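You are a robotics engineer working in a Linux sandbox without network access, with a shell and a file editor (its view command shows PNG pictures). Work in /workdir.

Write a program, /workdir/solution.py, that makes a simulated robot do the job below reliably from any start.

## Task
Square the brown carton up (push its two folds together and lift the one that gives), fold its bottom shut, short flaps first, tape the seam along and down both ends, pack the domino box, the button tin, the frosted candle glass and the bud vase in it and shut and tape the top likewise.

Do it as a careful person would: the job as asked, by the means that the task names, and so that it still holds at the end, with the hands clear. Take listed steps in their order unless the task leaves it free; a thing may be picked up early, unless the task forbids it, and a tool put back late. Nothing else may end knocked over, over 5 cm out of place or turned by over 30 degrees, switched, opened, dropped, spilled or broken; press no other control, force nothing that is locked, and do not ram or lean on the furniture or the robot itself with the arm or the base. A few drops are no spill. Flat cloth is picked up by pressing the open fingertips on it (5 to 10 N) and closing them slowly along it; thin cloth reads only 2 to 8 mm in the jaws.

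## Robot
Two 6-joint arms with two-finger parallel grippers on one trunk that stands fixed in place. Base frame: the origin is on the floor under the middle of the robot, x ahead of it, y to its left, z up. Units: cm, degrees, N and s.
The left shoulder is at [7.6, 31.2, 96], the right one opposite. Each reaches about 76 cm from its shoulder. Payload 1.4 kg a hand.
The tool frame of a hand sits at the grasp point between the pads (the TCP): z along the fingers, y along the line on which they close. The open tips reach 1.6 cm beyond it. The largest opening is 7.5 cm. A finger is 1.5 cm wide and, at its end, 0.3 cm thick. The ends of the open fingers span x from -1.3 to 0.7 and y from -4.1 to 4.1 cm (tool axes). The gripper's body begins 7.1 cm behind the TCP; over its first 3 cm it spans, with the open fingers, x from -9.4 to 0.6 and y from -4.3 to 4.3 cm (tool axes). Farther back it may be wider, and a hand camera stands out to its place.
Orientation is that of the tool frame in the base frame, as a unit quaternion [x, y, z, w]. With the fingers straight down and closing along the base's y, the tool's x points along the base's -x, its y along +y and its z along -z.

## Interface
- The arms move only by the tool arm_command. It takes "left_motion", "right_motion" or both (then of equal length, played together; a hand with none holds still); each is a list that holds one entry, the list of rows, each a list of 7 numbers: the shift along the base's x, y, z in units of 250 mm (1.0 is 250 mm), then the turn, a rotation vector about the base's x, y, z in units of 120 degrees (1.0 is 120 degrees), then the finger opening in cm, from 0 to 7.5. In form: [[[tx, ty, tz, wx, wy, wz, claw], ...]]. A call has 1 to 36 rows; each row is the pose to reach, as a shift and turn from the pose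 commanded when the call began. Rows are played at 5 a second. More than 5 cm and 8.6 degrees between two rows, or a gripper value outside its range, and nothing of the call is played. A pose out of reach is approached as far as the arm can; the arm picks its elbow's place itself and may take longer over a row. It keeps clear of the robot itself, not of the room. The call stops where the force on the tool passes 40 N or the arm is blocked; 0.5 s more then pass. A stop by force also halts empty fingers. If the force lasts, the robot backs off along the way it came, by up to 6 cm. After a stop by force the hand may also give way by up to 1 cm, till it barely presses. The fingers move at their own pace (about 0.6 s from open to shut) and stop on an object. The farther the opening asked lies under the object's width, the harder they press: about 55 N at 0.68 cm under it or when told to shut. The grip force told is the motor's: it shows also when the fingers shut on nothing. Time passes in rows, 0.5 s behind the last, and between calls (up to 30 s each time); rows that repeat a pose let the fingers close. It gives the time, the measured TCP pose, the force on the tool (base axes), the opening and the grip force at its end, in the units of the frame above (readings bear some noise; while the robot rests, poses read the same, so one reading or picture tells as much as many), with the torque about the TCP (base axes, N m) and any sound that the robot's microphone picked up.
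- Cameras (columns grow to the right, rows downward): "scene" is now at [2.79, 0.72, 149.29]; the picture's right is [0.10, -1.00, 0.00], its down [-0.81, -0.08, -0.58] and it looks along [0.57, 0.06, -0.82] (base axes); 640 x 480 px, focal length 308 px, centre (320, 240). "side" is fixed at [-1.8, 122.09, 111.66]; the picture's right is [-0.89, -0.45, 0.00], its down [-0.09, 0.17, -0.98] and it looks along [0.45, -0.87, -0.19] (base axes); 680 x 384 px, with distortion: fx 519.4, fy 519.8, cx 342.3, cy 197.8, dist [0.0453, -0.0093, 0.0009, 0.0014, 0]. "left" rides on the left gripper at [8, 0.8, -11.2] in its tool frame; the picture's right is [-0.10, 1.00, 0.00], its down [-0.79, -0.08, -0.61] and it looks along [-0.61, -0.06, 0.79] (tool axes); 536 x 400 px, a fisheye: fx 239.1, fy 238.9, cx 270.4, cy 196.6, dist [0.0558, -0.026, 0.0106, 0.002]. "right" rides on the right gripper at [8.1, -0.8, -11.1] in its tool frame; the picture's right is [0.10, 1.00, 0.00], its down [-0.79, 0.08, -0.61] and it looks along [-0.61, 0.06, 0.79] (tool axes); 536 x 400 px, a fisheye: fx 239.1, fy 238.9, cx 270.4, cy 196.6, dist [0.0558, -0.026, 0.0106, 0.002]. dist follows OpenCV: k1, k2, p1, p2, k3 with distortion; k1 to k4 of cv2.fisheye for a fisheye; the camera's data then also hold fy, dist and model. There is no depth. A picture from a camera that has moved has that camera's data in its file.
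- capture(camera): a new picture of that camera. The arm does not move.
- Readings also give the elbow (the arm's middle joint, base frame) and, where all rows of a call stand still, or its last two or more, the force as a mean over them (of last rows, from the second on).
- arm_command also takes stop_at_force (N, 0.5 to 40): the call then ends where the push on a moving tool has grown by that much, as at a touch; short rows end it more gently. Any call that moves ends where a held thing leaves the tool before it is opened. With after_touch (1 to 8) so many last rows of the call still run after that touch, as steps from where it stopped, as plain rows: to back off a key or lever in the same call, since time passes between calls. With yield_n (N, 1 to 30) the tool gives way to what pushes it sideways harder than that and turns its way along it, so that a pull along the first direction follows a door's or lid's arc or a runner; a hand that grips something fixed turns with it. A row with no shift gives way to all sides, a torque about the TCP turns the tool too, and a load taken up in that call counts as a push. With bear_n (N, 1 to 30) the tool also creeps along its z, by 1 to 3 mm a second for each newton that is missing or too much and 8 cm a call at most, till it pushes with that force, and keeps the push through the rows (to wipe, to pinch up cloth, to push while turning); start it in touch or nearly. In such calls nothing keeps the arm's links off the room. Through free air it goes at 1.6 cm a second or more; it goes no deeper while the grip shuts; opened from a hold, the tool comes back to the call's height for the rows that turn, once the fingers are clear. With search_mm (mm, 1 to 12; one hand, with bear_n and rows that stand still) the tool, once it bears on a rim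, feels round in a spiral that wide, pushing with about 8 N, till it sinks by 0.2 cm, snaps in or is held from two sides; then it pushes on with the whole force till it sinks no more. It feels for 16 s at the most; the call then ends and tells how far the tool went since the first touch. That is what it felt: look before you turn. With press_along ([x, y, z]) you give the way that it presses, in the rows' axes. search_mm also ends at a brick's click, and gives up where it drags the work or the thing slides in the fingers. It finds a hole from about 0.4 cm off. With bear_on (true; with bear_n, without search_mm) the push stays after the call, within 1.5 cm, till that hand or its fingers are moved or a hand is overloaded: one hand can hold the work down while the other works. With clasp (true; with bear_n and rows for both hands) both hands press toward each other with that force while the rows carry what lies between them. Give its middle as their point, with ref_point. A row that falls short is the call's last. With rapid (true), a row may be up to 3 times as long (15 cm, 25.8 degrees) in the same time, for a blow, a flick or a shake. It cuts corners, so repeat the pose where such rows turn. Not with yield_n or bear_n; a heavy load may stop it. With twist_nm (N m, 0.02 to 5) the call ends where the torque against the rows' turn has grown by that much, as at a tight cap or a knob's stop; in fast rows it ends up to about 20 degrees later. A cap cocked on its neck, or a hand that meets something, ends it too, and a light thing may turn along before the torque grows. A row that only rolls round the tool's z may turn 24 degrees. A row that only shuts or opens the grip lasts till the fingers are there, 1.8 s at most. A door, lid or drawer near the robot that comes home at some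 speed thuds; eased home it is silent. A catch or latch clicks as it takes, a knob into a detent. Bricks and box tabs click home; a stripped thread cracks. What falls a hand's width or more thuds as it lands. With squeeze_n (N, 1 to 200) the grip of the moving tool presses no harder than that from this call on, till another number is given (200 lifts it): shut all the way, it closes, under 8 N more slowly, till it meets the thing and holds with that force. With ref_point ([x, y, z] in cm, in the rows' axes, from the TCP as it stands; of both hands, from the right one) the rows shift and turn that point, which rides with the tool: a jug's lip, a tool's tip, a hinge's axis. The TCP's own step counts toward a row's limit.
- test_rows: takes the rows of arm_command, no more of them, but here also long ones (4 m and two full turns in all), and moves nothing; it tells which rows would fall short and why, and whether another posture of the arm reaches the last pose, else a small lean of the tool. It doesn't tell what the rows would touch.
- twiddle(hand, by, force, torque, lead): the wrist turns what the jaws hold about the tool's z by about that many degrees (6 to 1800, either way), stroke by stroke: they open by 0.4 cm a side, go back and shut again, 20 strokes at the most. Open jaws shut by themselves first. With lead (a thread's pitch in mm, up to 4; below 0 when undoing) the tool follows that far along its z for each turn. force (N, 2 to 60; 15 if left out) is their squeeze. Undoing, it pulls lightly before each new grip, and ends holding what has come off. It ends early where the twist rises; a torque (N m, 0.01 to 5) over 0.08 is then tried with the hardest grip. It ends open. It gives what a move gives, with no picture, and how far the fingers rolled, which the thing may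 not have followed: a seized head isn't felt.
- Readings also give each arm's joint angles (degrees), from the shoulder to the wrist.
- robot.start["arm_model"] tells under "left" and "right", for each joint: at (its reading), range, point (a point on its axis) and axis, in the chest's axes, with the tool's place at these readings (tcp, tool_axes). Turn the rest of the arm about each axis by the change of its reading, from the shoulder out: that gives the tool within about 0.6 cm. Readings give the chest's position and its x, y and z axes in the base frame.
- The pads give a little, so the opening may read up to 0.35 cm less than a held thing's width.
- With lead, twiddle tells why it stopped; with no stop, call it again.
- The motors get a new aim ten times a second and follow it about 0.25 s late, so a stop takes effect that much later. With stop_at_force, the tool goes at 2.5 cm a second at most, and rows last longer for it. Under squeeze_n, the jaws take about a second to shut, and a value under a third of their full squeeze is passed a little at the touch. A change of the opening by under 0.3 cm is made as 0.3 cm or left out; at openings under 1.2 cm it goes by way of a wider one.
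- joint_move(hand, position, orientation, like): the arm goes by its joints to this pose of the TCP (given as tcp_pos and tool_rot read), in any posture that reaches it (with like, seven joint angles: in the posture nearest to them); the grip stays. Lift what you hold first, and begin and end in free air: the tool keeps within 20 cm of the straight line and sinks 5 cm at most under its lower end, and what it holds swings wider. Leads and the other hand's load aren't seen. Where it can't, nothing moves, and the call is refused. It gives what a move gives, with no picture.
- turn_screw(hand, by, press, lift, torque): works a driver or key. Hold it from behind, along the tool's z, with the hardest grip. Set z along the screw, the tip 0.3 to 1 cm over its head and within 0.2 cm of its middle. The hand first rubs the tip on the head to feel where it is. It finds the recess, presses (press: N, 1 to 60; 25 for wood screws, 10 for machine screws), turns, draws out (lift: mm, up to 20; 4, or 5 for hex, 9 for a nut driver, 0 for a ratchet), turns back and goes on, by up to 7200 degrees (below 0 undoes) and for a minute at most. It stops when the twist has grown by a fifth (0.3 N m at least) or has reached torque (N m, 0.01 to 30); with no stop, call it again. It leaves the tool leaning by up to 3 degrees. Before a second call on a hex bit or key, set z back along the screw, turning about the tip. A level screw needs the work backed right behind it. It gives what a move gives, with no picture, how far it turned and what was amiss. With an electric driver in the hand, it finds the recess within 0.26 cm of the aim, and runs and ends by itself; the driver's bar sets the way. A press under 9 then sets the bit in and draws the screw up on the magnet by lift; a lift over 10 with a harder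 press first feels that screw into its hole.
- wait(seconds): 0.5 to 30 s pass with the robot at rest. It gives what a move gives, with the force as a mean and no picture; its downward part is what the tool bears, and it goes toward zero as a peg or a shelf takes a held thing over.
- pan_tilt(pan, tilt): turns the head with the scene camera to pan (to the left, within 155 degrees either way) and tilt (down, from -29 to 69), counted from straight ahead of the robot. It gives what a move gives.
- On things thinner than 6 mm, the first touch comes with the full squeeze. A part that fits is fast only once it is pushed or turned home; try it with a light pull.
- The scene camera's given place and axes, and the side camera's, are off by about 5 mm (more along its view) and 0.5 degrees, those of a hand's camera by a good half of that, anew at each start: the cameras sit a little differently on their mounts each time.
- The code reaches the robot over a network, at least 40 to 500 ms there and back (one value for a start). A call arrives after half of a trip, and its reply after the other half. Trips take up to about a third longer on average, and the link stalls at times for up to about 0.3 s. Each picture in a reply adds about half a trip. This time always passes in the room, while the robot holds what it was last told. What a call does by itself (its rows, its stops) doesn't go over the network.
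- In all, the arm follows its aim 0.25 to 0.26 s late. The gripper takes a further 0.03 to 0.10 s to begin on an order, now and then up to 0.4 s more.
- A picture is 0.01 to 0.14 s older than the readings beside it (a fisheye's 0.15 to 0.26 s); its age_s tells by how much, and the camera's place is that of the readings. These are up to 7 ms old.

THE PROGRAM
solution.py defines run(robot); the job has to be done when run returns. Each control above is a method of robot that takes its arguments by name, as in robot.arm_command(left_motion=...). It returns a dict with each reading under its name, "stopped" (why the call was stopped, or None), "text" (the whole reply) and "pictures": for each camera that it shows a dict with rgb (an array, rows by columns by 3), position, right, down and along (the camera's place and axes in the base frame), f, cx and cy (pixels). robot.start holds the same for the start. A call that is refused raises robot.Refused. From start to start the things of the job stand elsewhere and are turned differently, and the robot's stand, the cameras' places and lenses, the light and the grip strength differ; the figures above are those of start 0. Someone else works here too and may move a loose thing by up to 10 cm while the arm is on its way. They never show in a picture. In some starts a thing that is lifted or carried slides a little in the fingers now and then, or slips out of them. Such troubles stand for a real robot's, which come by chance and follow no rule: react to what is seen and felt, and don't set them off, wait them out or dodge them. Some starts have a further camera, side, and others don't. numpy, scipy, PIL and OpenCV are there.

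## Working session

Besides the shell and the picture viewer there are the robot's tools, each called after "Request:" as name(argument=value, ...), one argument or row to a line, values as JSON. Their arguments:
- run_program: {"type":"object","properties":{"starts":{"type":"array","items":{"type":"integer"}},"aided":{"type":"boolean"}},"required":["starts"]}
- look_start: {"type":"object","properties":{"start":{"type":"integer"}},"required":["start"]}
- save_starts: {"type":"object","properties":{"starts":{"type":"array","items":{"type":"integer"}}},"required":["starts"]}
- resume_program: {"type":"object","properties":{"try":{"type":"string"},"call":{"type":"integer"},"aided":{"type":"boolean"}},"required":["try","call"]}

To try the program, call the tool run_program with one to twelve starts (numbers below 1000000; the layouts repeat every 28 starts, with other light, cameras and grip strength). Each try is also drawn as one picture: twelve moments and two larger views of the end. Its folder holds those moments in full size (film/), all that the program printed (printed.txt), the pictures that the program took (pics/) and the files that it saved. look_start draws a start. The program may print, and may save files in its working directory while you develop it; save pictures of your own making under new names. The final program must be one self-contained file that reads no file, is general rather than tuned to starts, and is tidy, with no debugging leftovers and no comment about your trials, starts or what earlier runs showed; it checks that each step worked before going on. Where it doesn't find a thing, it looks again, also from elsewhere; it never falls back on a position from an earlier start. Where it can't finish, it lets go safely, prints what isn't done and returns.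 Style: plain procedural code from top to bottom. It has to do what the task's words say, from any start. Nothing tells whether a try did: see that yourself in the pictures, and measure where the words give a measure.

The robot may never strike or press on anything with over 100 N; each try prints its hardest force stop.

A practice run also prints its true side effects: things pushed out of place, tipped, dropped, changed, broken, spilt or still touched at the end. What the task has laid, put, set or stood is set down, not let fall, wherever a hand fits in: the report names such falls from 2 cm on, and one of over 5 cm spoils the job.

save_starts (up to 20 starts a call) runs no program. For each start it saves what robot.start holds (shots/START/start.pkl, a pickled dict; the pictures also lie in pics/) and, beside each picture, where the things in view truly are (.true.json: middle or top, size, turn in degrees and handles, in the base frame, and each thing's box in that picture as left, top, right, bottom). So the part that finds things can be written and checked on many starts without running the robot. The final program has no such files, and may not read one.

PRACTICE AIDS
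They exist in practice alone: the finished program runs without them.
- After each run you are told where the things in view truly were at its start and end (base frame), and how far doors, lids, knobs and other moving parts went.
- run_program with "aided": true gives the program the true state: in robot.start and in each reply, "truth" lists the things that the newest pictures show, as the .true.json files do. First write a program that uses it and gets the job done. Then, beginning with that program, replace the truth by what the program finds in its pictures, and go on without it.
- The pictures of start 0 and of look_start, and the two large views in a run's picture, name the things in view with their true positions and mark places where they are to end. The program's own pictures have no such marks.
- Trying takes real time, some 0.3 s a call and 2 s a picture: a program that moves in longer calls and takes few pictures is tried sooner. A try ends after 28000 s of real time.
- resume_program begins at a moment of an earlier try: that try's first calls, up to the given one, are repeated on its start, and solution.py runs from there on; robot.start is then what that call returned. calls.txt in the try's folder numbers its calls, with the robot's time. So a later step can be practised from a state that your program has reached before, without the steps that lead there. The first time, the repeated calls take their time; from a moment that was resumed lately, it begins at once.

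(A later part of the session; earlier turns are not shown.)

```bash
cd /workdir && wc -l src/* && cat src/10_kin.py src/20_motion.py
```

```text
  175 src/10_kin.py
  128 src/20_motion.py
   41 src/30_world.py
  352 src/32_vision.py
  105 src/35_hands.py
  241 src/40_carton.py
   47 src/42_turn.py
  145 src/45_tape.py
  181 src/50_things.py
  253 src/60_job.py
 1668 total
"""Makes up a flat carton, tapes its bottom, packs four things in it, and shuts and tapes its top.

Lengths are in cm, angles in degrees, forces in N. A pose is (place, axes) or (place, axes, opening).
"""
import itertools

import cv2
import numpy as np
from scipy import ndimage, optimize
from scipy.spatial.transform import Rotation

X, Y, Z = np.eye(3)
TABLE = 74.0
SIDE = {'left': 1.0, 'right': -1.0}
OTHER = {'left': 'right', 'right': 'left'}
DOWN = np.diag([-1.0, 1.0, -1.0])


class Trouble(Exception):
    """A step did not work."""


# ---------------------------------------------------------------- geometry

def vec(*numbers):
    return np.array(numbers, float)


def unit(v):
    return np.asarray(v, float) / np.linalg.norm(v)


def sin(angle):
    return np.sin(np.radians(angle))


def cos(angle):
    return np.cos(np.radians(angle))


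def bearing(v):
    return np.degrees(np.arctan2(v[1], v[0]))


def wrap(angle, period=360):
    return (angle + period / 2) % period - period / 2


def turned(v):
    return cv2.Rodrigues(np.radians(v))[0]


def rot(axis, angle):
    return turned(unit(axis) * angle)


def rotvec(R):
    return Rotation.from_matrix(R).as_rotvec(degrees=True)


def frame(z, x):
    """Tool axes with the fingers along z and the camera side as near to x as may be."""
    z = unit(z)
    x = unit(x - z * np.dot(x, z))
    return np.column_stack([x, np.cross(z, x), z])


def leaning(toward, lean):
    """Tool axes with the fingers down, but pointing toward this side by lean; the camera is on the other side."""
    return frame(toward * sin(lean) - Z * cos(lean), -toward)


# ---------------------------------------------------------------- the arms

LOW = vec(-148, -88, 2, -88, 2, -118)
HIGH = vec(173, 118, 175, 88, 178, 118)
STIFFNESS = vec(80, 80, 80, 10, 10, 10)


def joints_for(hand, p, R):
    """The six joint angles of a pose, and the degrees left to the nearest joint's end (below 0: out of reach)."""
    s = SIDE[hand]
    w = p - 16.63 * R[:, 2] - 4.4 * R[:, 0] - vec(6, 30 * s, 96)
    pan = bearing(w)
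    A = rot(Z, -pan) @ R
    pitch = bearing((A[2, 2], A[0, 2])) % 360
    lean = np.degrees(np.arcsin(np.clip(A[1, 2], -1, 1)))
    out, up = np.hypot(w[0], w[1]) - 2 - 7.4 * sin(pitch), w[2] - 7.4 * cos(pitch)
    stretch = (out ** 2 + up ** 2 - 26.4 ** 2 - 25.224 ** 2) / (2 * 26.4 * 25.224)
    bend = np.degrees(np.arccos(np.clip(stretch, -1, 1)))
    shoulder = bearing((up, out)) - bearing((26.4 + 25.224 * cos(bend), 25.224 * sin(bend)))
    elbow = bend + 13.76
    roll = bearing(((rot(Y, pitch) @ rot(X, -lean)).T @ A)[:, 0])
    q = vec(-s * pan, shoulder, elbow, pitch - shoulder - elbow, 90 + s * lean, -s * roll)
    return q, min((q - LOW).min(), (HIGH - q).min(), bend - 10 if stretch < 1 else -10 - 100 * (stretch - 1))


def chain(hand, q):
    """The tool's place and axes at these joint angles, with a point on each joint's axis and that axis."""
    s = SIDE[hand]
    p, R = vec(6, 30 * s, 96), np.eye(3)
    links = (((0, 0, 0), -s * Z, 0), ((2, 0, 0), Y, 0), ((0, 0, 26.4), Y, 90), ((24.5, 0, 6), Y, 90),
             ((0, 0, -7.4), s * X, 90), ((0, 0, 0), s * Z, 0))
    points, axes = [], []
    for (shift, axis, zero), angle in zip(links, q):
        p = p + R @ shift
        points.append(p)
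        axes.append(R @ axis)
        R = R @ turned(axis * (angle - zero))
    return p + R @ vec(-4.4, 0, -16.63), R @ DOWN, np.array(points), np.array(axes)


def room(hand, p, R):
    return joints_for(hand, p, R)[1]


def reachable(hand, p, R, margin=3.0):
    """The tool's axes, turned as little as is needed for the arm to reach p."""
    for _ in range(30):
        if room(hand, p, R) >= margin:
            break
        R = max((rot(axis, d) @ R for axis in (X, Y, Z) for d in (-1.5, 1.5)), key=lambda Q: room(hand, p, Q))
    return R


def bending(hand, q, push, at):
    """How far the soft joints give when a point of the tool pushes with this force."""
    p, R, points, axes = chain(hand, q)
    return np.degrees(np.cross(axes, (p + R @ at - points) / 100) @ push / STIFFNESS)


def loaded(hand, p, R, push, at=(0, 0, 1.3)):
    """The pose to ask for so that the arm rests at p, R while a point of the tool pushes with this force."""
    q = joints_for(hand, p, R)[0]
    return chain(hand, q + bending(hand, q, push, at))[:2]


def tips_at(hand, tip, R, opening, push=(0, 0, 0)):
    """The pose that puts the point between the fingertips at tip, pushing with this force."""
    R = reachable(hand, tip - 1.5 * R[:, 2], R, 5)
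    return (*loaded(hand, tip - 1.5 * R[:, 2], R, push), opening)


def hand_balls(hand, p, R, opening):
    """Balls (x, y, z, radius) that fill the fingers, the hand, its camera and the wrist."""
    balls = []
    for z, back, half in ((1.3, -0.7, 0.2), (0.2, -1.8, 0.35), (-1.2, -3.0, 0.55), (-2.8, -4.4, 0.75),
                          (-4.4, -6.0, 0.95), (-6.0, -8.3, 1.15)):
        for x in np.linspace(0.6 - half, back, int(2 - back / 1.3)):
            balls += [(x, s * (opening / 2 + half), z, half) for s in (1, -1)]
    balls += [(x, y, -8.0, 0.95) for x in np.linspace(-8.6, -0.2, 6) for y in np.linspace(-3.5, 3.5, 5)]
    balls += [(-4.4, 0, z, 3.0) for z in (-11, -13, -15, -17.5)] + [(-8.2, 0, -9.6, 1.5)]
    balls += [(x, 0.6 * SIDE[hand], -11.8, 0.6) for x in (0, 1.5, 3, 4.5, 6)] + [(8.4, 0.8 * SIDE[hand], -11.8, 1.9)]
    balls = np.array(balls)
    balls[:, :3] = p + balls[:, :3] @ R.T
    return balls


def arm_balls(hand, p, R):
    """Balls that fill the wrist motor and the two long links."""
    _, _, points, axes = chain(hand, joints_for(hand, p, R)[0])
    balls = [(*(points[4] + SIDE[hand] * d * axes[4]), 4.0) for d in (0.0, 4.0, 8.0)]
    for a, b in ((3, 2), (2, 1)):
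        balls += [(*(points[a] + f * (points[b] - points[a])), 4.5) for f in np.linspace(0, 1, 7)]
    return np.array(balls)


def gap_to_block(balls, middle, axes, half):
    """The least distance from the balls to a block (below 0 inside it)."""
    d = np.abs((balls[:, :3] - middle) @ axes) - half
    return (np.linalg.norm(np.maximum(d, 0), axis=1) + np.minimum(d.max(1), 0) - balls[:, 3]).min()


def gap_to_trunk(balls):
    return (np.maximum(balls[:, 0] - 16.5, balls[:, 2] - 91.5) - balls[:, 3]).min()


# ---------------------------------------------------------------- moving

LINK = {}       # the robot and its last reply
AIM = {}        # for each hand: the pose that is wanted
SENT = {}       # the pose that was commanded for it
HEADING = {}    # the way that each joint last went, from -1 to 1
LOAD = {}       # the weight in the hand, and its place in the tool's axes
TAKEN = {}      # the pose at which the hand took that weight up
EMPTY = (0.0, np.zeros(3))


def begin(robot):
    LINK.update(robot=robot, reply=robot.start)
    for hand in SIDE:
        AIM[hand] = (*pose(hand), float(np.clip(opening(hand), 0, 7.5)))
        SENT[hand] = pose(hand)
        HEADING[hand], LOAD[hand] = np.zeros(6), EMPTY


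def call(name, **arguments):
    robot = LINK['robot']
    try:
        reply = getattr(robot, name)(**arguments)
    except robot.Refused as refusal:
        raise Trouble(f'the robot refused: {refusal}')
    if 'left_tcp_pos' in reply:
        LINK['reply'] = reply
    return reply


def pose(hand):
    reply = LINK['reply']
    return vec(*reply[hand + '_tcp_pos']), Rotation.from_quat(reply[hand + '_tool_rot']).as_matrix()


def opening(hand):
    return LINK['reply'][hand + '_gripper_width']


def between(a, b, f):
    return a[0] + f * (b[0] - a[0]), turned(f * rotvec(b[1] @ a[1].T)) @ a[1]


def rows_apart(a, b, shift, turn):
    return max(np.linalg.norm(b[0] - a[0]) / shift, np.linalg.norm(rotvec(b[1] @ a[1].T)) / turn)


def lead(hand, before, after):
    """The command that takes the hand to a pose: each joint is sent ahead by what friction and load keep it back."""
    q = joints_for(hand, *after[:2])[0]
    way = HEADING[hand] = np.clip(HEADING[hand] + (q - joints_for(hand, *before[:2])[0]) / 0.3, -1, 1)
    reach = np.linalg.norm(after[0][:2] - 10 * after[1][:2, 2] - vec(6, 30 * SIDE[hand]))
    lag = vec(0.25, 0.026 * reach, 0.6 if way[2] > 0 else 0.95, 1.2, 0.75, 0.75)
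    q = q + way * lag + bending(hand, q, LOAD[hand][0] * Z, LOAD[hand][1])
    return (*chain(hand, np.clip(q, LOW + 0.5, HIGH - 0.5))[:2], after[2])


def move(left=None, right=None, speed=20.0, turn=38.0, **how):
    """Takes one or both hands through their poses, in step with each other. Gives the sounds heard meanwhile."""
    ways = {hand: way if isinstance(way, list) else [way] for hand, way in (('left', left), ('right', right)) if way}
    track = {hand: [] for hand in ways}
    for k in range(max(map(len, ways.values()))):
        start = dict(AIM)
        goal = {hand: way[min(k, len(way) - 1)] for hand, way in ways.items()}
        count = int(max(rows_apart(start[hand], goal[hand], speed / 5, turn / 5) for hand in ways) + 0.999) or 1
        for f in np.arange(1, count + 1) / count:
            step = {}
            for hand in ways:
                p, R = between(start[hand], goal[hand], f)
                before, AIM[hand] = AIM[hand], (p, reachable(hand, p, R), goal[hand][2])
                step[hand] = (track[hand][-1] if track[hand] else SENT[hand], lead(hand, before, AIM[hand]))
            parts = int(max(rows_apart(*pair, 4.9, 8.5) for pair in step.values())) + 1
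            for hand, (a, b) in step.items():
                track[hand] += [(*between(a, b, part / parts), b[2]) for part in range(1, parts + 1)]
    sounds = ''
    for first in range(0, len(next(iter(track.values()))), 36):
        rows = {hand + '_motion': [[[*((p - SENT[hand][0]) / 25).tolist(), *(rotvec(R @ SENT[hand][1].T) / 120).tolist(),
                                     float(g)] for p, R, g in track[hand][first:first + 36]]] for hand in ways}
        reply = call('arm_command', **rows, **how)
        sounds += str(reply.get('heard', ''))
        short = [hand for hand in ways if reply['stopped'] or hand + ' hand out of reach' in reply['text']]
        for hand in ways:
            SENT[hand] = pose(hand) if hand in short else track[hand][first:first + 36][-1][:2]
        if short:
            for hand in ways:
                AIM[hand], HEADING[hand] = (*SENT[hand], AIM[hand][2]), np.zeros(6)
            raise Trouble(reply['stopped'] or 'a pose was out of reach')
    return sounds


def swing(hand, goal):
    """Poses that take the hand to the goal by turning all joints evenly, without sagging on the way."""
    start = AIM[hand]
    q0, q1 = (joints_for(hand, *end[:2])[0] for end in (start, goal))
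    count = int(np.abs(q1 - q0).max() / 12) + 1
    way = []
    for f in np.arange(1, count + 1) / count:
        p, R = chain(hand, q0 + f * (q1 - q0))[:2]
        way.append((vec(*p[:2], max(p[2], start[0][2] + f * (goal[0][2] - start[0][2]))), R, goal[2]))
    return way


def grip(hand, width, force=30):
    """Opens or shuts the fingers where they are, and tells how wide they stand."""
    move(**{hand: [(*AIM[hand][:2], width)] * 2}, squeeze_n=force)
    return opening(hand)


def rest(*hands):
    """Takes the hands out to the sides, where they hide little."""
    move(**{hand: swing(hand, (vec(30, 42 * SIDE[hand], 106), leaning(X, 20), 7.5)) for hand in hands}, speed=24)


def shifted(hand, by, width=None):
    p, R, g = AIM[hand]
    return p + by, R, g if width is None else width


def felt(hand, at=(0, 0, 1.3)):
    """The force with which a point of the tool pushes, from how far the joints stand off their aim."""
    p, R = pose(hand)
    q = joints_for(hand, p, R)[0]
    _, _, points, axes = chain(hand, q)
    torque = STIFFNESS * np.radians(joints_for(hand, *AIM[hand][:2])[0] - q)
    trust = vec(1, 1, 1, 4, 6, 6)
    return np.linalg.lstsq(np.cross(axes, (p + R @ at - points) / 100) * trust[:, None], torque * trust, rcond=None)[0]
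```

```bash
cd /workdir && cat src/40_carton.py
```

```text
# ---------------------------------------------------------------- making up the carton

def drag(middle, to, spin):
    """Presses on the flat carton with both hands and slides it over the table."""
    def spot(hand, f):
        return middle + f * (to - middle) + rot(Z, (f - 0.5) * spin) @ Y * 10 * SIDE[hand]

    def hand_at(hand, f, up=0.0, down=0.0, pull=0.0):
        push = pull * unit(spot(hand, 1) - spot(hand, 0)) - down * Z
        return tips_at(hand, spot(hand, f) + (1.0 + up) * Z, leaning(rot(Z, -30 * SIDE[hand]) @ X, 22), 0, push)
    move(**{hand: swing(hand, hand_at(hand, 0, up=16)) for hand in SIDE})
    move(**{hand: hand_at(hand, 0, up=2.5) for hand in SIDE})
    move(**{hand: hand_at(hand, 0, down=6) for hand in SIDE}, speed=4)
    move(**{hand: [hand_at(hand, f, down=6, pull=5.5) for f in (0, 0.25, 0.5, 0.75, 1)] for hand in SIDE}, speed=7)
    move(**{hand: [hand_at(hand, 1, down=4), hand_at(hand, 1, up=2), hand_at(hand, 1, up=16)] for hand in SIDE}, speed=15)


def square_up(middle, A, widths):
    """Pushes the two folds together and lifts the right one, which gives.

    The lower finger of each hand rests on the table, so the opening sets the height at which the upper one meets
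    its fold."""
    along = A[:, 1]
    R = {hand: A @ rot(X, -28 * SIDE[hand]) @ DOWN for hand in SIDE}
    width = dict(zip(SIDE, widths))

    def before(hand, up):
        return tips_at(hand, middle + SIDE[hand] * (20.5 + 0.44 * width[hand]) * along + up * Z, R[hand], width[hand])

    def pushing(hand, p, push):
        return (*loaded(hand, p, R[hand], push), width[hand])

    def arc(angle):
        return right + 15 * (along * (1 - cos(angle)) + Z * sin(angle))

    def squeeze(*steps):
        move(left=[pushing('left', left, -force * along - 5 * Z) for angle, force in steps],
             right=[pushing('right', arc(angle), force * unit(left - arc(angle))) for angle, force in steps], speed=7)
        angles()
    move(**{hand: swing(hand, before(hand, 17)) for hand in SIDE})
    move(**{hand: before(hand, 2.4) for hand in SIDE})
    move(**{hand: before(hand, -0.4) for hand in SIDE}, speed=3)
    left, right = (pose(hand)[0] for hand in SIDE)
    move(left=pushing('left', left, -along - 5 * Z),
         right=[pushing('right', right + far * along, 2.5 * along - 3 * Z) for far in (0, 4.2)], speed=4)
    left, right = (vec(*pose(hand)[0][:2], p[2]) for hand, p in zip(SIDE, (left, right)))
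    squeeze((0, 12), (3, 22), (10, 22), (16, 16), (24, 13))
    squeeze((32, 11), (44, 9), (56, 7), (70, 6), (84, 5))
    squeeze((70, 2), (55, 1), (42, 0))
    move(right=[shifted('right', 4 * Z - 3 * along), shifted('right', 9 * Z - 4 * along)],
         left=[before('left', 2), before('left', 17)], speed=12)


def pinch(hand, force):
    """Shuts the fingers on one layer of card."""
    width = grip(hand, 0, force); angles()
    if not 0.12 < width < 0.55:
        raise Trouble('a flap was missed')


def flap_grip(root, A, slope, lean=50):
    """The right hand's pose on the flap that points to the robot from root and rises by slope."""
    d = A @ rot(Y, slope) @ X
    return root - 5.0 * d, frame(d * cos(lean) + A[:, 1] * sin(lean), d)


def stand_up(root, A, end):
    """Pinches the upper bottom flap of the lying carton and stands it bottom up. The hand keeps its hold.

    The wrist cannot come level with the flap, so the hand rises while it shuts and the carton tilts into its grip."""
    B, R = A @ rot(Y, 42), flap_grip(root, A, 42)[1]

    def under(ahead, up, width):
        return root + A @ vec(ahead - 7.5, 0, up) + B @ vec(2.8, 0, width / 2), R, width
    move(right=swing('right', under(-6, 9, 7.5)))
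    move(right=[under(-5.5, 0.7, 7.5), under(0.3, 0.3, 7.5), under(0.3, 0.5, 4.4)], speed=7); angles()
    move(right=[under(1.5, 3.5, 3.2), under(2.7, 6.5, 2.2), under(4, 9.5, 0), under(5, 12.5, 0)], speed=8, squeeze_n=200); angles()
    pinch('right', 200)
    move(right=[(*flap_grip(vec(*root[:2], TABLE + 22), A, 65), 0), (*flap_grip(end + vec(-5, 0, 5), np.eye(3), 90), 0),
                (*flap_grip(end + vec(-1, 0, 3), np.eye(3), 95), 0)], speed=8, turn=30); angles()
    move(right=[(*flap_grip(end + by, np.eye(3), slope), 0) for by, slope in ((vec(-1, 0, 1), 97), (-0.3 * Z, 95))], speed=4); angles()


# ---------------------------------------------------------------- folding flaps

def hinge(mid, A, side):
    """The middle of an upper flap's crease, and the way out from it."""
    return mid + A @ (side * vec(7.67, 11.17, 0)) + Z * (5.1 if side[0] else 4.7), A @ side


def astride(hand, root, out, toward, lean, width, up=5.0, roll=0.0, push=(0, 0, 0)):
    """The pose with a finger on either side of a standing flap, rolled inward about its crease."""
    Q = rot(np.cross(out, Z), roll)
    return tips_at(hand, root + up * Q[:, 2], Q @ leaning(toward, lean), width, push)


def facing(hand, root, out, inward, up, lean, sideways=0.0, down=0.0, width=4.0):
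    """The pose of a hand that comes from outside a wall, with its fingertips so far inward and up from the crease."""
    return tips_at(hand, root - inward * out + up * Z, leaning(-out, lean), width, -sideways * out - down * Z)


def on_flap(hand, root, out, angle, lean, force, width=4.0):
    """The pose with the fingertips on a flap that is folded in by angle, pushing square to it."""
    c, s, slope = cos(angle), sin(angle), max(angle, 24)
    return facing(hand, root, out, 5.7 * s - 0.5 * c, 5.7 * c + 0.5 * s, lean, force * cos(slope), force * sin(slope), width)


def push_flap(hand, root, out, angle, goal, leans, backing):
    """Pushes a flap on from an angle to the goal, harder where it holds back.

    The hand's lean goes from the first of the leans to the second; backing gives the other hand's pose for a push."""
    force = 3.0
    for _ in range(24):
        ahead = angle + 12
        move(**{hand: on_flap(hand, root, out, ahead, np.interp(ahead, (30, 75), leans), force),
                OTHER[hand]: backing(force * cos(max(ahead, 24)))}, speed=6); angles()
        p, R = pose(hand)
        tip = p + 1.5 * R[:, 2] - root
        angle = bearing((tip[2], -tip @ out)) + 5
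        force = max(2.0, force + 0.13 * (ahead - angle))
        print('    push', angle, force)
        if angle > goal:
            return
        if force > 17:
            break
    raise Trouble('a flap is stuck')


def take_far_flap(root, A, end):
    """Pinches the far flap of the carton that stands bottom up, and slides it into place. The hand keeps its hold."""
    p, R = flap_grip(root, A, 90)
    ajar = p + 1.5 * A[:, 0]
    move(right=swing('right', (ajar + 8 * Z, R, 7.5)))
    move(right=[(ajar, R, 7.5), (p, R, 3)], speed=7)
    pinch('right', 200)
    move(right=(*flap_grip(end, np.eye(3), 95), 0), speed=6, turn=25)


def bend_walls(mid, shear):
    """With the right hand still on the far flap: takes the near one, and bends the walls over so that they stay open.

    The left hand goes in at the flap's middle, where the tube is wide, and opens it as it slides toward the corner."""
    def holds(shear, force=0.0, width=0.0, along=6.0, lean=42, up=4.5):
        across, push = 7.67 * rot(Z, shear) @ X, force * rot(Z, shear) @ Y
        return dict(left=astride('left', mid - across + vec(0, along, 5.1), -X, -Y, lean, width, up, push=-push),
                    right=(*loaded('right', *flap_grip(mid + across + 4.9 * Z, np.eye(3), 96), push), 0))

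    def go(*steps, **how):
        move(**{hand: [holds(*step)[hand] for step in steps] for hand in SIDE}, **how); angles()
    move(left=swing('left', holds(shear, 0, 7.5, -0.5, 25, 11)['left']))
    go((shear, 0, 7.5, -0.5, 25), speed=8)
    go((max(shear, -48), 0, 2.6, 0, 25), (-32, 0, 1.6, 4, 36), (-28, 0, 1.6), speed=6)
    pinch('left', 200)
    go((-25, 2), (-10, 3), (10, 4), (28, 5), (45, 5), speed=5)
    go((30, 2), (15, 0), (0, 0), speed=5)
    grip('left', 5)
    move(left=holds(0, 0, 5, up=12)['left'], speed=10); angles()


def fold_first(mid, angle):
    """With the right hand still on the far flap: sets the walls square, and folds the left flap, which keeps them so.

    The flap is first rolled in between the long ones in a pinch. Then it is pushed near the held corner, where the
    push does not shear the tube."""
    def anchor(slope):
        return (*flap_grip(mid + vec(7.67, 0, 4.9), np.eye(3), slope), 0)
    root, out = hinge(mid, np.eye(3), Y)
    flap = ('left', root + 0.5 * X, out, X, 44)
    ajar = ('left', root + 0.5 * X + (1 - 3.75 * sin(angle)) * out, out, X, 44, 7.5)
    move(left=swing('left', astride(*ajar, up=12)), right=anchor(100))
    move(left=astride(*ajar), speed=10)
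    move(left=[astride(*flap, 4), astride(*flap, 2)], speed=4)
    pinch('left', 40)
    move(left=[astride(*flap, 0, roll=roll) for roll in (13, 26, 38, 50)], speed=6, turn=25); angles()
    move(left=[astride(*flap, 0, roll=24), astride(*flap, 4, roll=22), astride(*flap, 4, up=12, roll=10)], speed=8); angles()
    corner = root + 4.2 * X
    move(left=[facing('left', corner, out, -1, 11, 42), facing('left', corner, out, -1, 5.8, 42)], right=anchor(97))
    push_flap('left', corner, out, 8, 72, (43, 43), lambda push: anchor(97))
    move(left=[on_flap('left', corner, out, 35, 42, 0), facing('left', corner, out, 1, 10, 40)], speed=10); angles()
    crease_down(mid - 2 * X, np.eye(3), left=135)
    grip('right', 4)
    move(right=shifted('right', vec(0, -5, 6)), speed=12)


def fold(hand, mid, A, side, lean=42):
    """Pushes a flap over with one hand while the other, at this lean, backs the opposite wall."""
    other, (root, out), wall = OTHER[hand], hinge(mid, A, side), hinge(mid, A, -side)

    def backing(push):
        return facing(other, *wall, -0.5, -1.2, lean, push, width=6)
    above, beside = facing(other, *wall, -4.5, 11, lean, width=6), facing(other, *wall, -3, -1.2, lean, width=6)
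    move(**{hand: swing(hand, facing(hand, root, out, -6, 11, 25)), other: swing(other, above)})
    move(**{hand: facing(hand, root, out, -5.5, 5.6, 20), other: beside})
    move(**{hand: on_flap(hand, root, out, -20, 18, 0), other: backing(0.5)}, speed=6)
    push_flap(hand, root, out, -20, 68, (18, 37), backing)
    move(**{hand: on_flap(hand, root, out, 92, 38, 8), other: backing(0.5)}, speed=6); angles()
    move(**{hand: [on_flap(hand, root, out, 50, 45, 0), facing(hand, root, out, -2, 11, 45)], other: [beside, above]}, speed=12)
    angles()


def crease_down(mid, A, **depths):
    """Each of the named hands bends the half folded short flap on its side so far down; bent far, it stays level."""
    flaps = {hand: (hand, *hinge(mid, A, SIDE[hand] * Y)) for hand in depths}
    down = ((35, 42, 0), (60, 40, 1), (80, 38, 3), (97, 36, 4), (115, 32, 4), (135, 26, 4))
    move(**{hand: swing(hand, facing(*flaps[hand], 1, 10, 40)) for hand in depths})
    move(**{hand: [on_flap(*flaps[hand], *step) for step in down if step[0] <= depths[hand]] for hand in depths}, speed=6); angles()
    for hand in depths:
        if depths[hand] > 135:
            move(**{hand: [on_flap(*flaps[hand], *step) for step in ((152, 15, 4), (depths[hand], 9, 4))]}, speed=6); angles()
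            move(**{hand: [on_flap(*flaps[hand], *step) for step in ((152, 15, 1), (130, 27, 1))]}, speed=10)
    move(**{hand: [on_flap(*flaps[hand], *step, 0) for step in ((min(depths[hand] * 0.8, 110), 32), (75, 36), (40, 40))]
            + [facing(*flaps[hand], -4, 12, 40)] for hand in depths}, speed=12); angles()


def turn_carton(mid, A, to, B):
    """Pinches the near long flap with the left hand, and slides and turns the carton over the table."""
    def on_way(f, width, up=5.0):
        Q = turned(f * rotvec(B @ A.T)) @ A
        root, out = hinge(mid + f * (to - mid), Q, -X)
        return astride('left', root + 4 * Q[:, 1], out, -Q[:, 1], 42, width, up)
    move(left=swing('left', on_way(0, 7, 11)))
    move(left=on_way(0, 7, 4), speed=8)
    pinch('left', 40)
    move(left=[on_way(f, 0, 4.2) for f in (0.25, 0.5, 0.75, 1)], speed=8, turn=25); angles()
    grip('left', 5); angles()
    move(left=on_way(1, 5, 12), speed=10)


def catch_short(mid, A):
    """Keeps the left flap down with one hand, and rolls the far flap in over it with the other."""
    short, (root, out) = ('left', *hinge(mid, A, Y)), hinge(mid, A, X)
    flap = ('right', root - 7.5 * A[:, 1], out, A[:, 1], 62)
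    move(left=swing('left', facing(*short, 1, 10, 45)), right=swing('right', astride(*flap, 7, 11)))
    move(left=[on_flap(*short, *step) for step in ((45, 48, 0), (75, 46, 1), (88, 45, 2))], right=astride(*flap, 7, 4.5), speed=7); angles()
    pinch('right', 200)
    for roll in (20, 40, 55, 64):
        move(right=astride(*flap, 0, 4.5, roll, push=-3 * Z - 2 * out), speed=6, turn=25); angles()
    move(right=[astride(*flap, 0, 4.5, 36), astride(*flap, 3, 4.5, 34), astride(*flap, 3, 12, 25)], speed=8); angles()
    move(left=[on_flap(*short, 60, 45, 0), facing(*short, -3, 11, 45)], speed=10); angles()
```

```bash
cd /workdir && cat src/30_world.py src/35_hands.py src/42_turn.py src/45_tape.py
```

```text
# ---------------------------------------------------------------- what stands on the table

SIZE = {
    'domino box': (11.0, 5.0, 3.4), 'button tin': (8.5, 5.2, 3.4), 'frosted candle glass': (5.4, 5.4, 6.4),
    'bud vase': (4.8, 4.8, 7.2), 'tape gun': (30.7, 12.5, 5.8), 'tall shaker': (7.6, 3.9, 9.5),
    'short shaker': (6.0, 3.9, 5.5), 'leaflet': (1.0, 42.0, 29.7),
}
WORLD = {}      # for each thing that has been found: its middle and its turn
EDGES = {}      # the table's near, right and left edge
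PACKED = []     # the things that are in the carton
PLACES = {}     # where the carton is to be for each kind of work
CARTON = {}     # how the carton was last seen
GUESSES = []    # how it may have become since

# How the carton's axes (across, along, toward the end being worked on) lie in each of its stances.
LYING = np.column_stack([Z, Y, -X])
STANDING = np.eye(3)
ON_END = np.column_stack([-Y, Z, -X])
FLAT = 88.7     # the shear of the flat carton


def block_of(name, place=None):
    """The middle, axes and half sizes of a block round a thing, where it stands or at another place."""
    (middle, turn), size = place or WORLD[name], vec(*SIZE[name])
    axes = rot(Z, turn) @ rot(Y, 30 * (name == 'leaflet'))
    return vec(*middle[:2], TABLE) + axes[:, 2] * size[2] / 2, axes, size / 2


def side_wall():
    """The room's wall that runs along the table's right edge, as a block."""
    return vec(50, EDGES['right'] - 11.5, 100), np.eye(3), vec(80, 10, 100)


def is_round(name):
    return SIZE[name][0] == SIZE[name][1]


def inside_table(p):
    return np.min([p[0] - EDGES['near'], p[1] - EDGES['right'], EDGES['left'] - p[1]], axis=0)


# ---------------------------------------------------------------- taking things and setting them down

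# For each thing: the hands that can pack it; its grip for that (height, way beyond its middle, lean); its place in the carton.
THINGS = {
    'domino box': dict(hands=('left', 'right'), height=2.6, beyond=4.2, lean=24, place=(3.5, 0.4)),
    'button tin': dict(hands=('left', 'right'), height=2.6, beyond=3.2, lean=20, place=(-3.4, -0.3)),
    'bud vase': dict(hands=('right',), height=6.8, beyond=0.0, lean=48, place=(3.0, 9.1)),
    'frosted candle glass': dict(hands=('right',), height=4.6, beyond=0.0, lean=45, place=(-3.0, 7.6)),
}
# The width that the fingers read, their squeeze, the weight, and how far ahead of the thing's middle that bears.
HANDLING = {
    'domino box': (4.85, 30, 1.8, 0), 'button tin': (5.05, 30, 1.0, 0), 'bud vase': (2.55, 30, 1.0, 0),
    'frosted candle glass': (5.25, 30, 1.0, 0), 'tape gun': (2.1, 200, 5.5, 3),
}
CARRY = 101.0
TRIED = {}      # where each thing lay when a hand last went for it


def hover(hand, p, R, width):
    """A pose at carrying height over p, drawn in toward the shoulder as far as the arm's reach asks."""
    p = vec(*p[:2], max(CARRY, p[2]))
    inward = unit(vec(6, 30 * SIDE[hand], p[2]) - p)
    for _ in range(20):
        if joints_for(hand, p, R)[0][2] > 40:
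            break
        p = p + inward
    return p, reachable(hand, p, R), width


def rise(hand, width):
    """Lifts the hand straight up, and on to carrying height."""
    p, R, _ = AIM[hand]
    move(**{hand: (p + 3 * Z, R, width)}, speed=8)
    move(**{hand: [(p + 9 * Z, reachable(hand, p + 9 * Z, R), width), hover(hand, p + 9 * Z, R, width)]}, speed=15)


def seen_aside(hand, name):
    """How far the hand's camera sees a thing to the side of its place; None if it is not there."""
    pic = picture(hand)
    claim(pic, parts_of('leaflet'))
    shows, (middle, turn) = fit_thing(pic, name, WORLD[name], reach=5)
    across = unit(pose(hand)[1][:2, 1])
    off = middle - WORLD[name][0][:2]
    print('hand sees', name, shows * 10, off, turn - WORLD[name][1])
    if shows > 0.25 and abs(off @ across) < 2 and np.linalg.norm(off) < 3.5 and abs(turn - WORLD[name][1]) < 15:
        return vec(*across, 0) * (off @ across)
    return None


def take(hand, name, p, R):
    """Takes hold of a thing. The hand's camera has to see it there, unless it has lain there since the last try."""
    (middle, turn), (width, squeeze, weight, ahead) = WORLD[name], HANDLING[name]
    before, TRIED[name] = TRIED.get(name, vec(0, 0)), middle[:2]
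    over = vec(*p[:2], TABLE + SIZE[name][2] + 3)
    move(**{hand: swing(hand, hover(hand, p, R, 7.5)) + [(over + 2 * Z, R, 7.5), (over, R, 7.5)]})
    aside = seen_aside(hand, name)
    if aside is None and np.linalg.norm(before - middle[:2]) > 1:
        raise Trouble(f'the {name} is not where it was')
    aside = 0 * Z if aside is None else 0.6 * aside
    move(**{hand: [(over + aside - Z, R, 7.5), (p + aside, R, 7.5)]}, speed=6)
    grip(hand, 0, squeeze)
    print('width', name, opening(hand) * 10); tell(name)
    if abs(opening(hand) - width) > 0.7:
        raise Trouble(f'the {name} was missed')
    TAKEN[hand] = (p + aside, R)
    LOAD[hand] = (weight, R.T @ (vec(*middle[:2], p[2]) + ahead * rot(Z, turn) @ X - p))


def let_go(hand, width):
    """Takes the push off a thing that has been set down, and opens the fingers."""
    p, R, _ = AIM[hand]
    LOAD[hand] = EMPTY
    move(**{hand: (vec(*p[:2], max(p[2], pose(hand)[0][2] - 0.3)), R, 0)})
    grip(hand, width)


def lower(hand, p, R):
    """Lowers the thing in the hand the last bit, lets go when the table bears it, and rises."""
    move(**{hand: (p + 4 * Z, R, 0)}, speed=10, turn=30)
    move(**{hand: (p - 0.2 * Z, R, 0)}, speed=4)
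    let_go(hand, 7.5)
    rise(hand, 7.5)


def set_down(hand, p, R):
    move(**{hand: swing(hand, hover(hand, p, R, 0)) + [(p + 9 * Z, reachable(hand, p + 9 * Z, R), 0)]}, speed=15, turn=35)
    lower(hand, p, R)


def withdraw():
    """After a mishap: backs both hands off, puts back what one of them still carries, and takes them out to the sides."""
    ways = {}
    for hand in SIDE:
        LOAD[hand] = LOAD[hand] if opening(hand) > 1.2 else EMPTY
        (p, R), empty = pose(hand), LOAD[hand] is EMPTY
        width, back = min(opening(hand) + 2.2, 7.5) * empty, p + 2 * Z - 2.5 * R[:, 2]
        top = hover(hand, vec(*back[:2], 104 if empty else min(p[2] + 14, 116)), R, width)
        ways[hand] = [(p, R, width)] * 4 + [(back, R, width), (vec(*back[:2], (back[2] + top[0][2]) / 2), R, width), top]
    move(**ways, speed=10)
    for hand in SIDE:
        if LOAD[hand] is not EMPTY:
            set_down(hand, *TAKEN[hand])
    rest('left', 'right')


# ---------------------------------------------------------------- turning the carton over

def on_corner(hand, at, Q, pitch, gap, push):
    """The pose with the outer pad on a long wall, so far from the point at; the other finger is before the end wall."""
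    s = SIDE[hand]
    B = Q @ rot(Y, pitch) @ rot(Z, -42 * s)
    R = frame(B[:, 0], -B[:, 2])
    tip = at + s * gap * Q[:, 1]
    p = tip - 1.6 * B[:, 0] - 3.0 * s * B[:, 1]
    return (*loaded(hand, p, R, push * (0.1 * Z - s * Q[:, 1]), R.T @ (tip - p)), 6.0)


def tip_over(mid, A, to):
    """Lifts the near end of the bottom-up carton between both hands, and stands the carton on its far end."""
    Q = A @ rot(Z, -90)
    ahead = Q[:, 0]

    def go(*steps, **how):
        move(**{hand: [on_corner(hand, at, Q, *step) for at, *step in steps] for hand in SIDE}, **how)
    start, end = mid - 7.3 * ahead + 0.5 * Z, vec(*to[:2], TABLE + 18.7)
    move(**{hand: swing(hand, on_corner(hand, start - 3 * ahead + 12 * Z, Q, 45, 11, 0)) for hand in SIDE})
    go((start - 3 * ahead + 3 * Z, 22, 10, 0), speed=12)
    go((start - 2.5 * ahead + 0.5 * Z, 16, 9.7, 0), speed=6)
    go(*[(start + 0.5 * ahead, 14, gap, push) for gap, push in ((9, 0), (7.9, 0), (7.9, 4))], speed=4); body()
    for f, up in ((0.1, 4), (0.3, 7), (0.5, 8), (0.75, 6), (1, 2.5)):
        go((start + f * (end - start) + up * Z, 14 + 76 * f, 7.9, 4.5), speed=8, turn=25); body()
    go((end - 0.5 * Z, 90, 7.9, 4), speed=4); body()
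    go((end, 90, 7.9, 0), (end + Z, 90, 10, 0), (end + 9 * Z, 70, 14, 0), speed=6); body()


def set_upright(root, A, to):
    """Pinches the upper short flap of the carton that stands on its end, and sets the carton on its bottom."""
    p, R = flap_grip(root, A, 8, 35)
    back = p - 7 * R[:, 2]
    move(right=swing('right', (back + 6 * Z, R, 7.5)))
    move(right=[(back + 0.5 * Z, R, 7.5), (p + 0.5 * Z, R, 7.5)], speed=8); body()
    pinch('right', 30); body()
    B, half = rot(Z, -90), rot(Z, (bearing(A[:, 0]) - 90) / 2)
    end = vec(*to[:2], TABLE + 10.05) + 11.17 * B[:, 0]
    steps = ((root + 5 * Z, A, 20), ((root + end) / 2 + 10 * Z, half, 60), (end + 6 * Z, B, 95))
    for step in steps:
        move(right=(*flap_grip(*step, 35), 0), speed=8, turn=30); body()
    move(right=(*flap_grip(end - 0.4 * Z, B, 92, 35), 0), speed=4); body()
    grip('right', 4)
    move(right=shifted('right', 8 * Z), speed=10); body()


# ---------------------------------------------------------------- the tape gun

# Points in the gun's own axes: toward its nose, toward its roll, and up as it lies on the table.
HANDLE = vec(-5.3, -1.72, -0.7)
ROLLER = vec(14.1, -5.1, 0)
# The two holds on the gun: the point that is gripped, and the tool's axes.
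CARRYING = (vec(-8.5, -1.72, -0.7), DOWN)
WORKING = (HANDLE, rot(Y, -10) @ DOWN @ rot(Z, 180))


def gun_grasp(place, point, axes):
    B = rot(Z, place[1])
    return vec(*place[0][:2], TABLE + 2.6) + B @ point, B @ axes


def gun_at(mid, A, spot, tilt, ahead=0.0, down=0.0):
    """The pose with the roller at a spot (across, along, up) of the carton, pushing along the seam and down."""
    nose, roll = A @ vec(0, -cos(tilt), -sin(tilt)), A @ vec(0, -sin(tilt), cos(tilt))
    B = np.column_stack([nose, roll, np.cross(nose, roll)])
    push = ahead * A[:, 1] - down * Z
    return (*loaded('right', mid + A @ spot + B @ (HANDLE - ROLLER), B @ WORKING[1], push, WORKING[1].T @ (ROLLER - HANDLE)), 0)


def on_gun(points):
    """Where the arm's readings put these points of the gun in the hand."""
    p, R = pose('right')
    return p + (points - HANDLE) @ WORKING[1] @ R.T


def roller_astray(pic, A):
    """How far across the carton a picture shows the taped roller from where the arm's readings put it."""
    roller = on_gun(ROLLER + rounded((1.35, -2.4), (1.35, 2.4)))
    view = zoomed(pic, roller, 4, 200)
    like = likeness(view['tints'], 'orange') - 0.5 * np.maximum(likeness(view['tints'], 'card'), 0)

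    def worth(off):
        return like[paint(view, [roller + A @ vec(off[0], 0, off[1])]) > 0].mean() - 0.03 * np.abs(off).sum()
    off, shows = max((climb(worth, (across, 0), vec(0.8, 0.8)) for across in (-2, 0, 2)), key=lambda found: found[1])
    print('roller', off, shows * 10)
    return off[0] + 0.45 if shows > 0.08 else 0.0


def tape_missing(mid, A):
    """How many cm of the seam and of the near end show no tape."""
    pic = picture('scene')
    line = [(0, along, 5.6) for along in np.arange(-10.5, 10.6, 0.5)] + [(0, 11.4, up) for up in np.arange(2, 4.6, 0.5)]
    pixels = project(pic, mid + (np.array(line)[:, None] + np.arange(-1.0, 1.1, 0.5)[:, None] * X) @ A.T).astype(np.float32)
    tape = cv2.remap(likeness(pic['tints'], 'orange').astype(np.float32), pixels[..., 0], pixels[..., 1], cv2.INTER_LINEAR)
    print('tape', ''.join('%d' % np.clip(5 * (v + 1), 0, 9) for v in tape.mean(1)))
    return 0.5 * (tape.mean(1) < 0.3).sum()


def tape(mid, A, bias):
    """Holds the flaps shut and runs the gun up the far end, along the seam and down the near end.

    Before each edge the push is taken off, or the soft arm would fling the roller over it."""
    aside = np.zeros(3)     # where the readings put the roller when it is truly at the carton's middle
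    trim = np.zeros(3)      # how much farther the arm has to be sent to get there
    sounds = []

    def go(along, up, tilt, ahead=0.0, down=0.0, free=(0, 0)):
        spot = vec(0, along, up)
        sounds.append(move(right=gun_at(mid, A, spot + aside + trim, tilt, ahead, down), speed=5, turn=20))
        at = A.T @ (on_gun(ROLLER) - mid) - aside
        trim[:] = np.clip(trim + np.clip(spot - at, -2, 2) * vec(0.4, *free), -2.5, 2.5)
        roll_log((along, up, tilt, ahead, down), at, trim, sounds[-1])
        if abs(at[0]) > 3 or (down and at[2] < 4):
            raise Trouble('the roller has left the seam')
        return at

    def pressing(tip, out, down, width):
        return tips_at('left', mid + A @ tip, leaning(-A @ out, 47), width, -down * Z)

    def astride_seam(along, up, down, width):
        return pressing(vec(0, along, up), rot(Z, -24) @ Y, down, width)

    def beside_seam(across, up, down):
        return pressing(vec(across, -2, up), X, down, 6)

    # Shut the flaps, and see where the carton and the roller have got to.
    move(right=swing('right', gun_at(mid, A, vec(0, -15, 14), 80)), left=swing('left', astride_seam(6, 16, 0, 7.5)), speed=12, turn=30)
    move(left=[astride_seam(6, *step) for step in ((9.5, 0, 7.5), (7.5, 10, 7.5), (6, 16, 6), (6, 18, 5.5))], speed=6); angles()
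    go(-10.5, 8.5, 80)
    go(-10.5, 8.0, 80)
    pic = picture('scene')
    _, shows, numbers = fit_carton(pic, vec(*carton_numbers()[:4], 90, 90, 90, 90))
    print('held', shows * 10, numbers, numbers[:3] - carton_numbers()[:3])
    if shows < 0.6:
        raise Trouble('the flaps do not lie shut')
    aside[0] = bias - roller_astray(pic, A)
    expect(mid=numbers[:2], turn=numbers[2], flaps=[90, 90, 90, 90])
    mid, A = vec(*numbers[:2], mid[2]), rot(Z, numbers[2]); mark('aim')

    # The far end. The tape is heard to rip off the roll; if it is not, the roller is too far to one side.
    go(-15, 7, 82)
    for dodge in (0, -1.1, 2.2):
        aside[0] += dodge
        go(-14.5, 0, 84)
        go(-14.5, -1.2, 84, free=(0, 0.6))
        sounds.clear()
        at, up = go(-12.6, -1.2, 84, 7), -1.2
        while at[2] < 2.2 and up < 7:
            up += 1
            at = go(-12.6, up, 84, 7)
        if 'rip' in ''.join(sounds):
            break
        go(-13.5, up, 84)
    else:
        raise Trouble('the tape does not stick to the far end')
    reach = np.clip(at[1] + 11.4, -1.5, 1.5)
    while at[2] < 5.8 and up < 12:
        at = go(-12.6, up, 83, 1.5)
        up += 0.8

    # The seam. Halfway, the left hand makes way for the gun.
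    aside[1] = reach
    for _ in range(4):
        if go(-9.6, 6.9, 80, 0, 0.5, (0.6, 0))[1] > -9.9:
            break
    for along, tilt, down in ((-9.4, 77, 4), (-9.2, 75, 8), (-6, 73, 9), (-3, 72, 9)):
        at = go(along, 6.7, tilt, 0, down, (0.6, 0))
    aside += vec(0.35, 0, at[2] - 6.45); mark('half')
    move(left=[astride_seam(7, 6, 0, 5.5), astride_seam(8, 8.5, 0, 5.5)], speed=8); angles()
    move(left=[shifted('left', 12 * A[:, 0], 6), beside_seam(13, 10, 0)])
    move(left=[beside_seam(6, 8, 0), beside_seam(6, 6, 0), beside_seam(6, 6, 22)], speed=6); angles()
    for along, tilt in ((3, 55), (7, 46), (10.8, 41)):
        go(along, 6.7, tilt, 0, 9, (0.6, 0))

    # The near end, and a tilt that brings the blade to the tape.
    aside[0] -= 0.45
    go(12.8, 6.7, 40, 0, 2)
    for along, up in ((14.2, 6.7), (14.2, 3.8), (13.4, 3.6)):
        go(along, up, 38, free=(0.6, 0.6 * (up < 5)))
    trim[0] -= 0.6
    go(12.6, 3.6, 38, -7, 0, (0, 0.6))
    for up in (1.5, 0.2, 0.2, 0.2):
        if go(12.6, up, 41, -7, 0, (0, 0.6))[2] < 0.7:
            break
    for tilt in (46, 51):
        go(12.6, 0.3, tilt, -6)
    move(right=[gun_at(mid, A, aside + vec(0, 16, 2), 50)], speed=5)
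    move(right=[gun_at(mid, A, vec(0, 17, 13), 55), gun_at(mid, A, vec(-22, 12, 16), 55)], speed=12)
    move(left=[beside_seam(6, 6, 0), beside_seam(9, 14, 0)], speed=8); angles()
```

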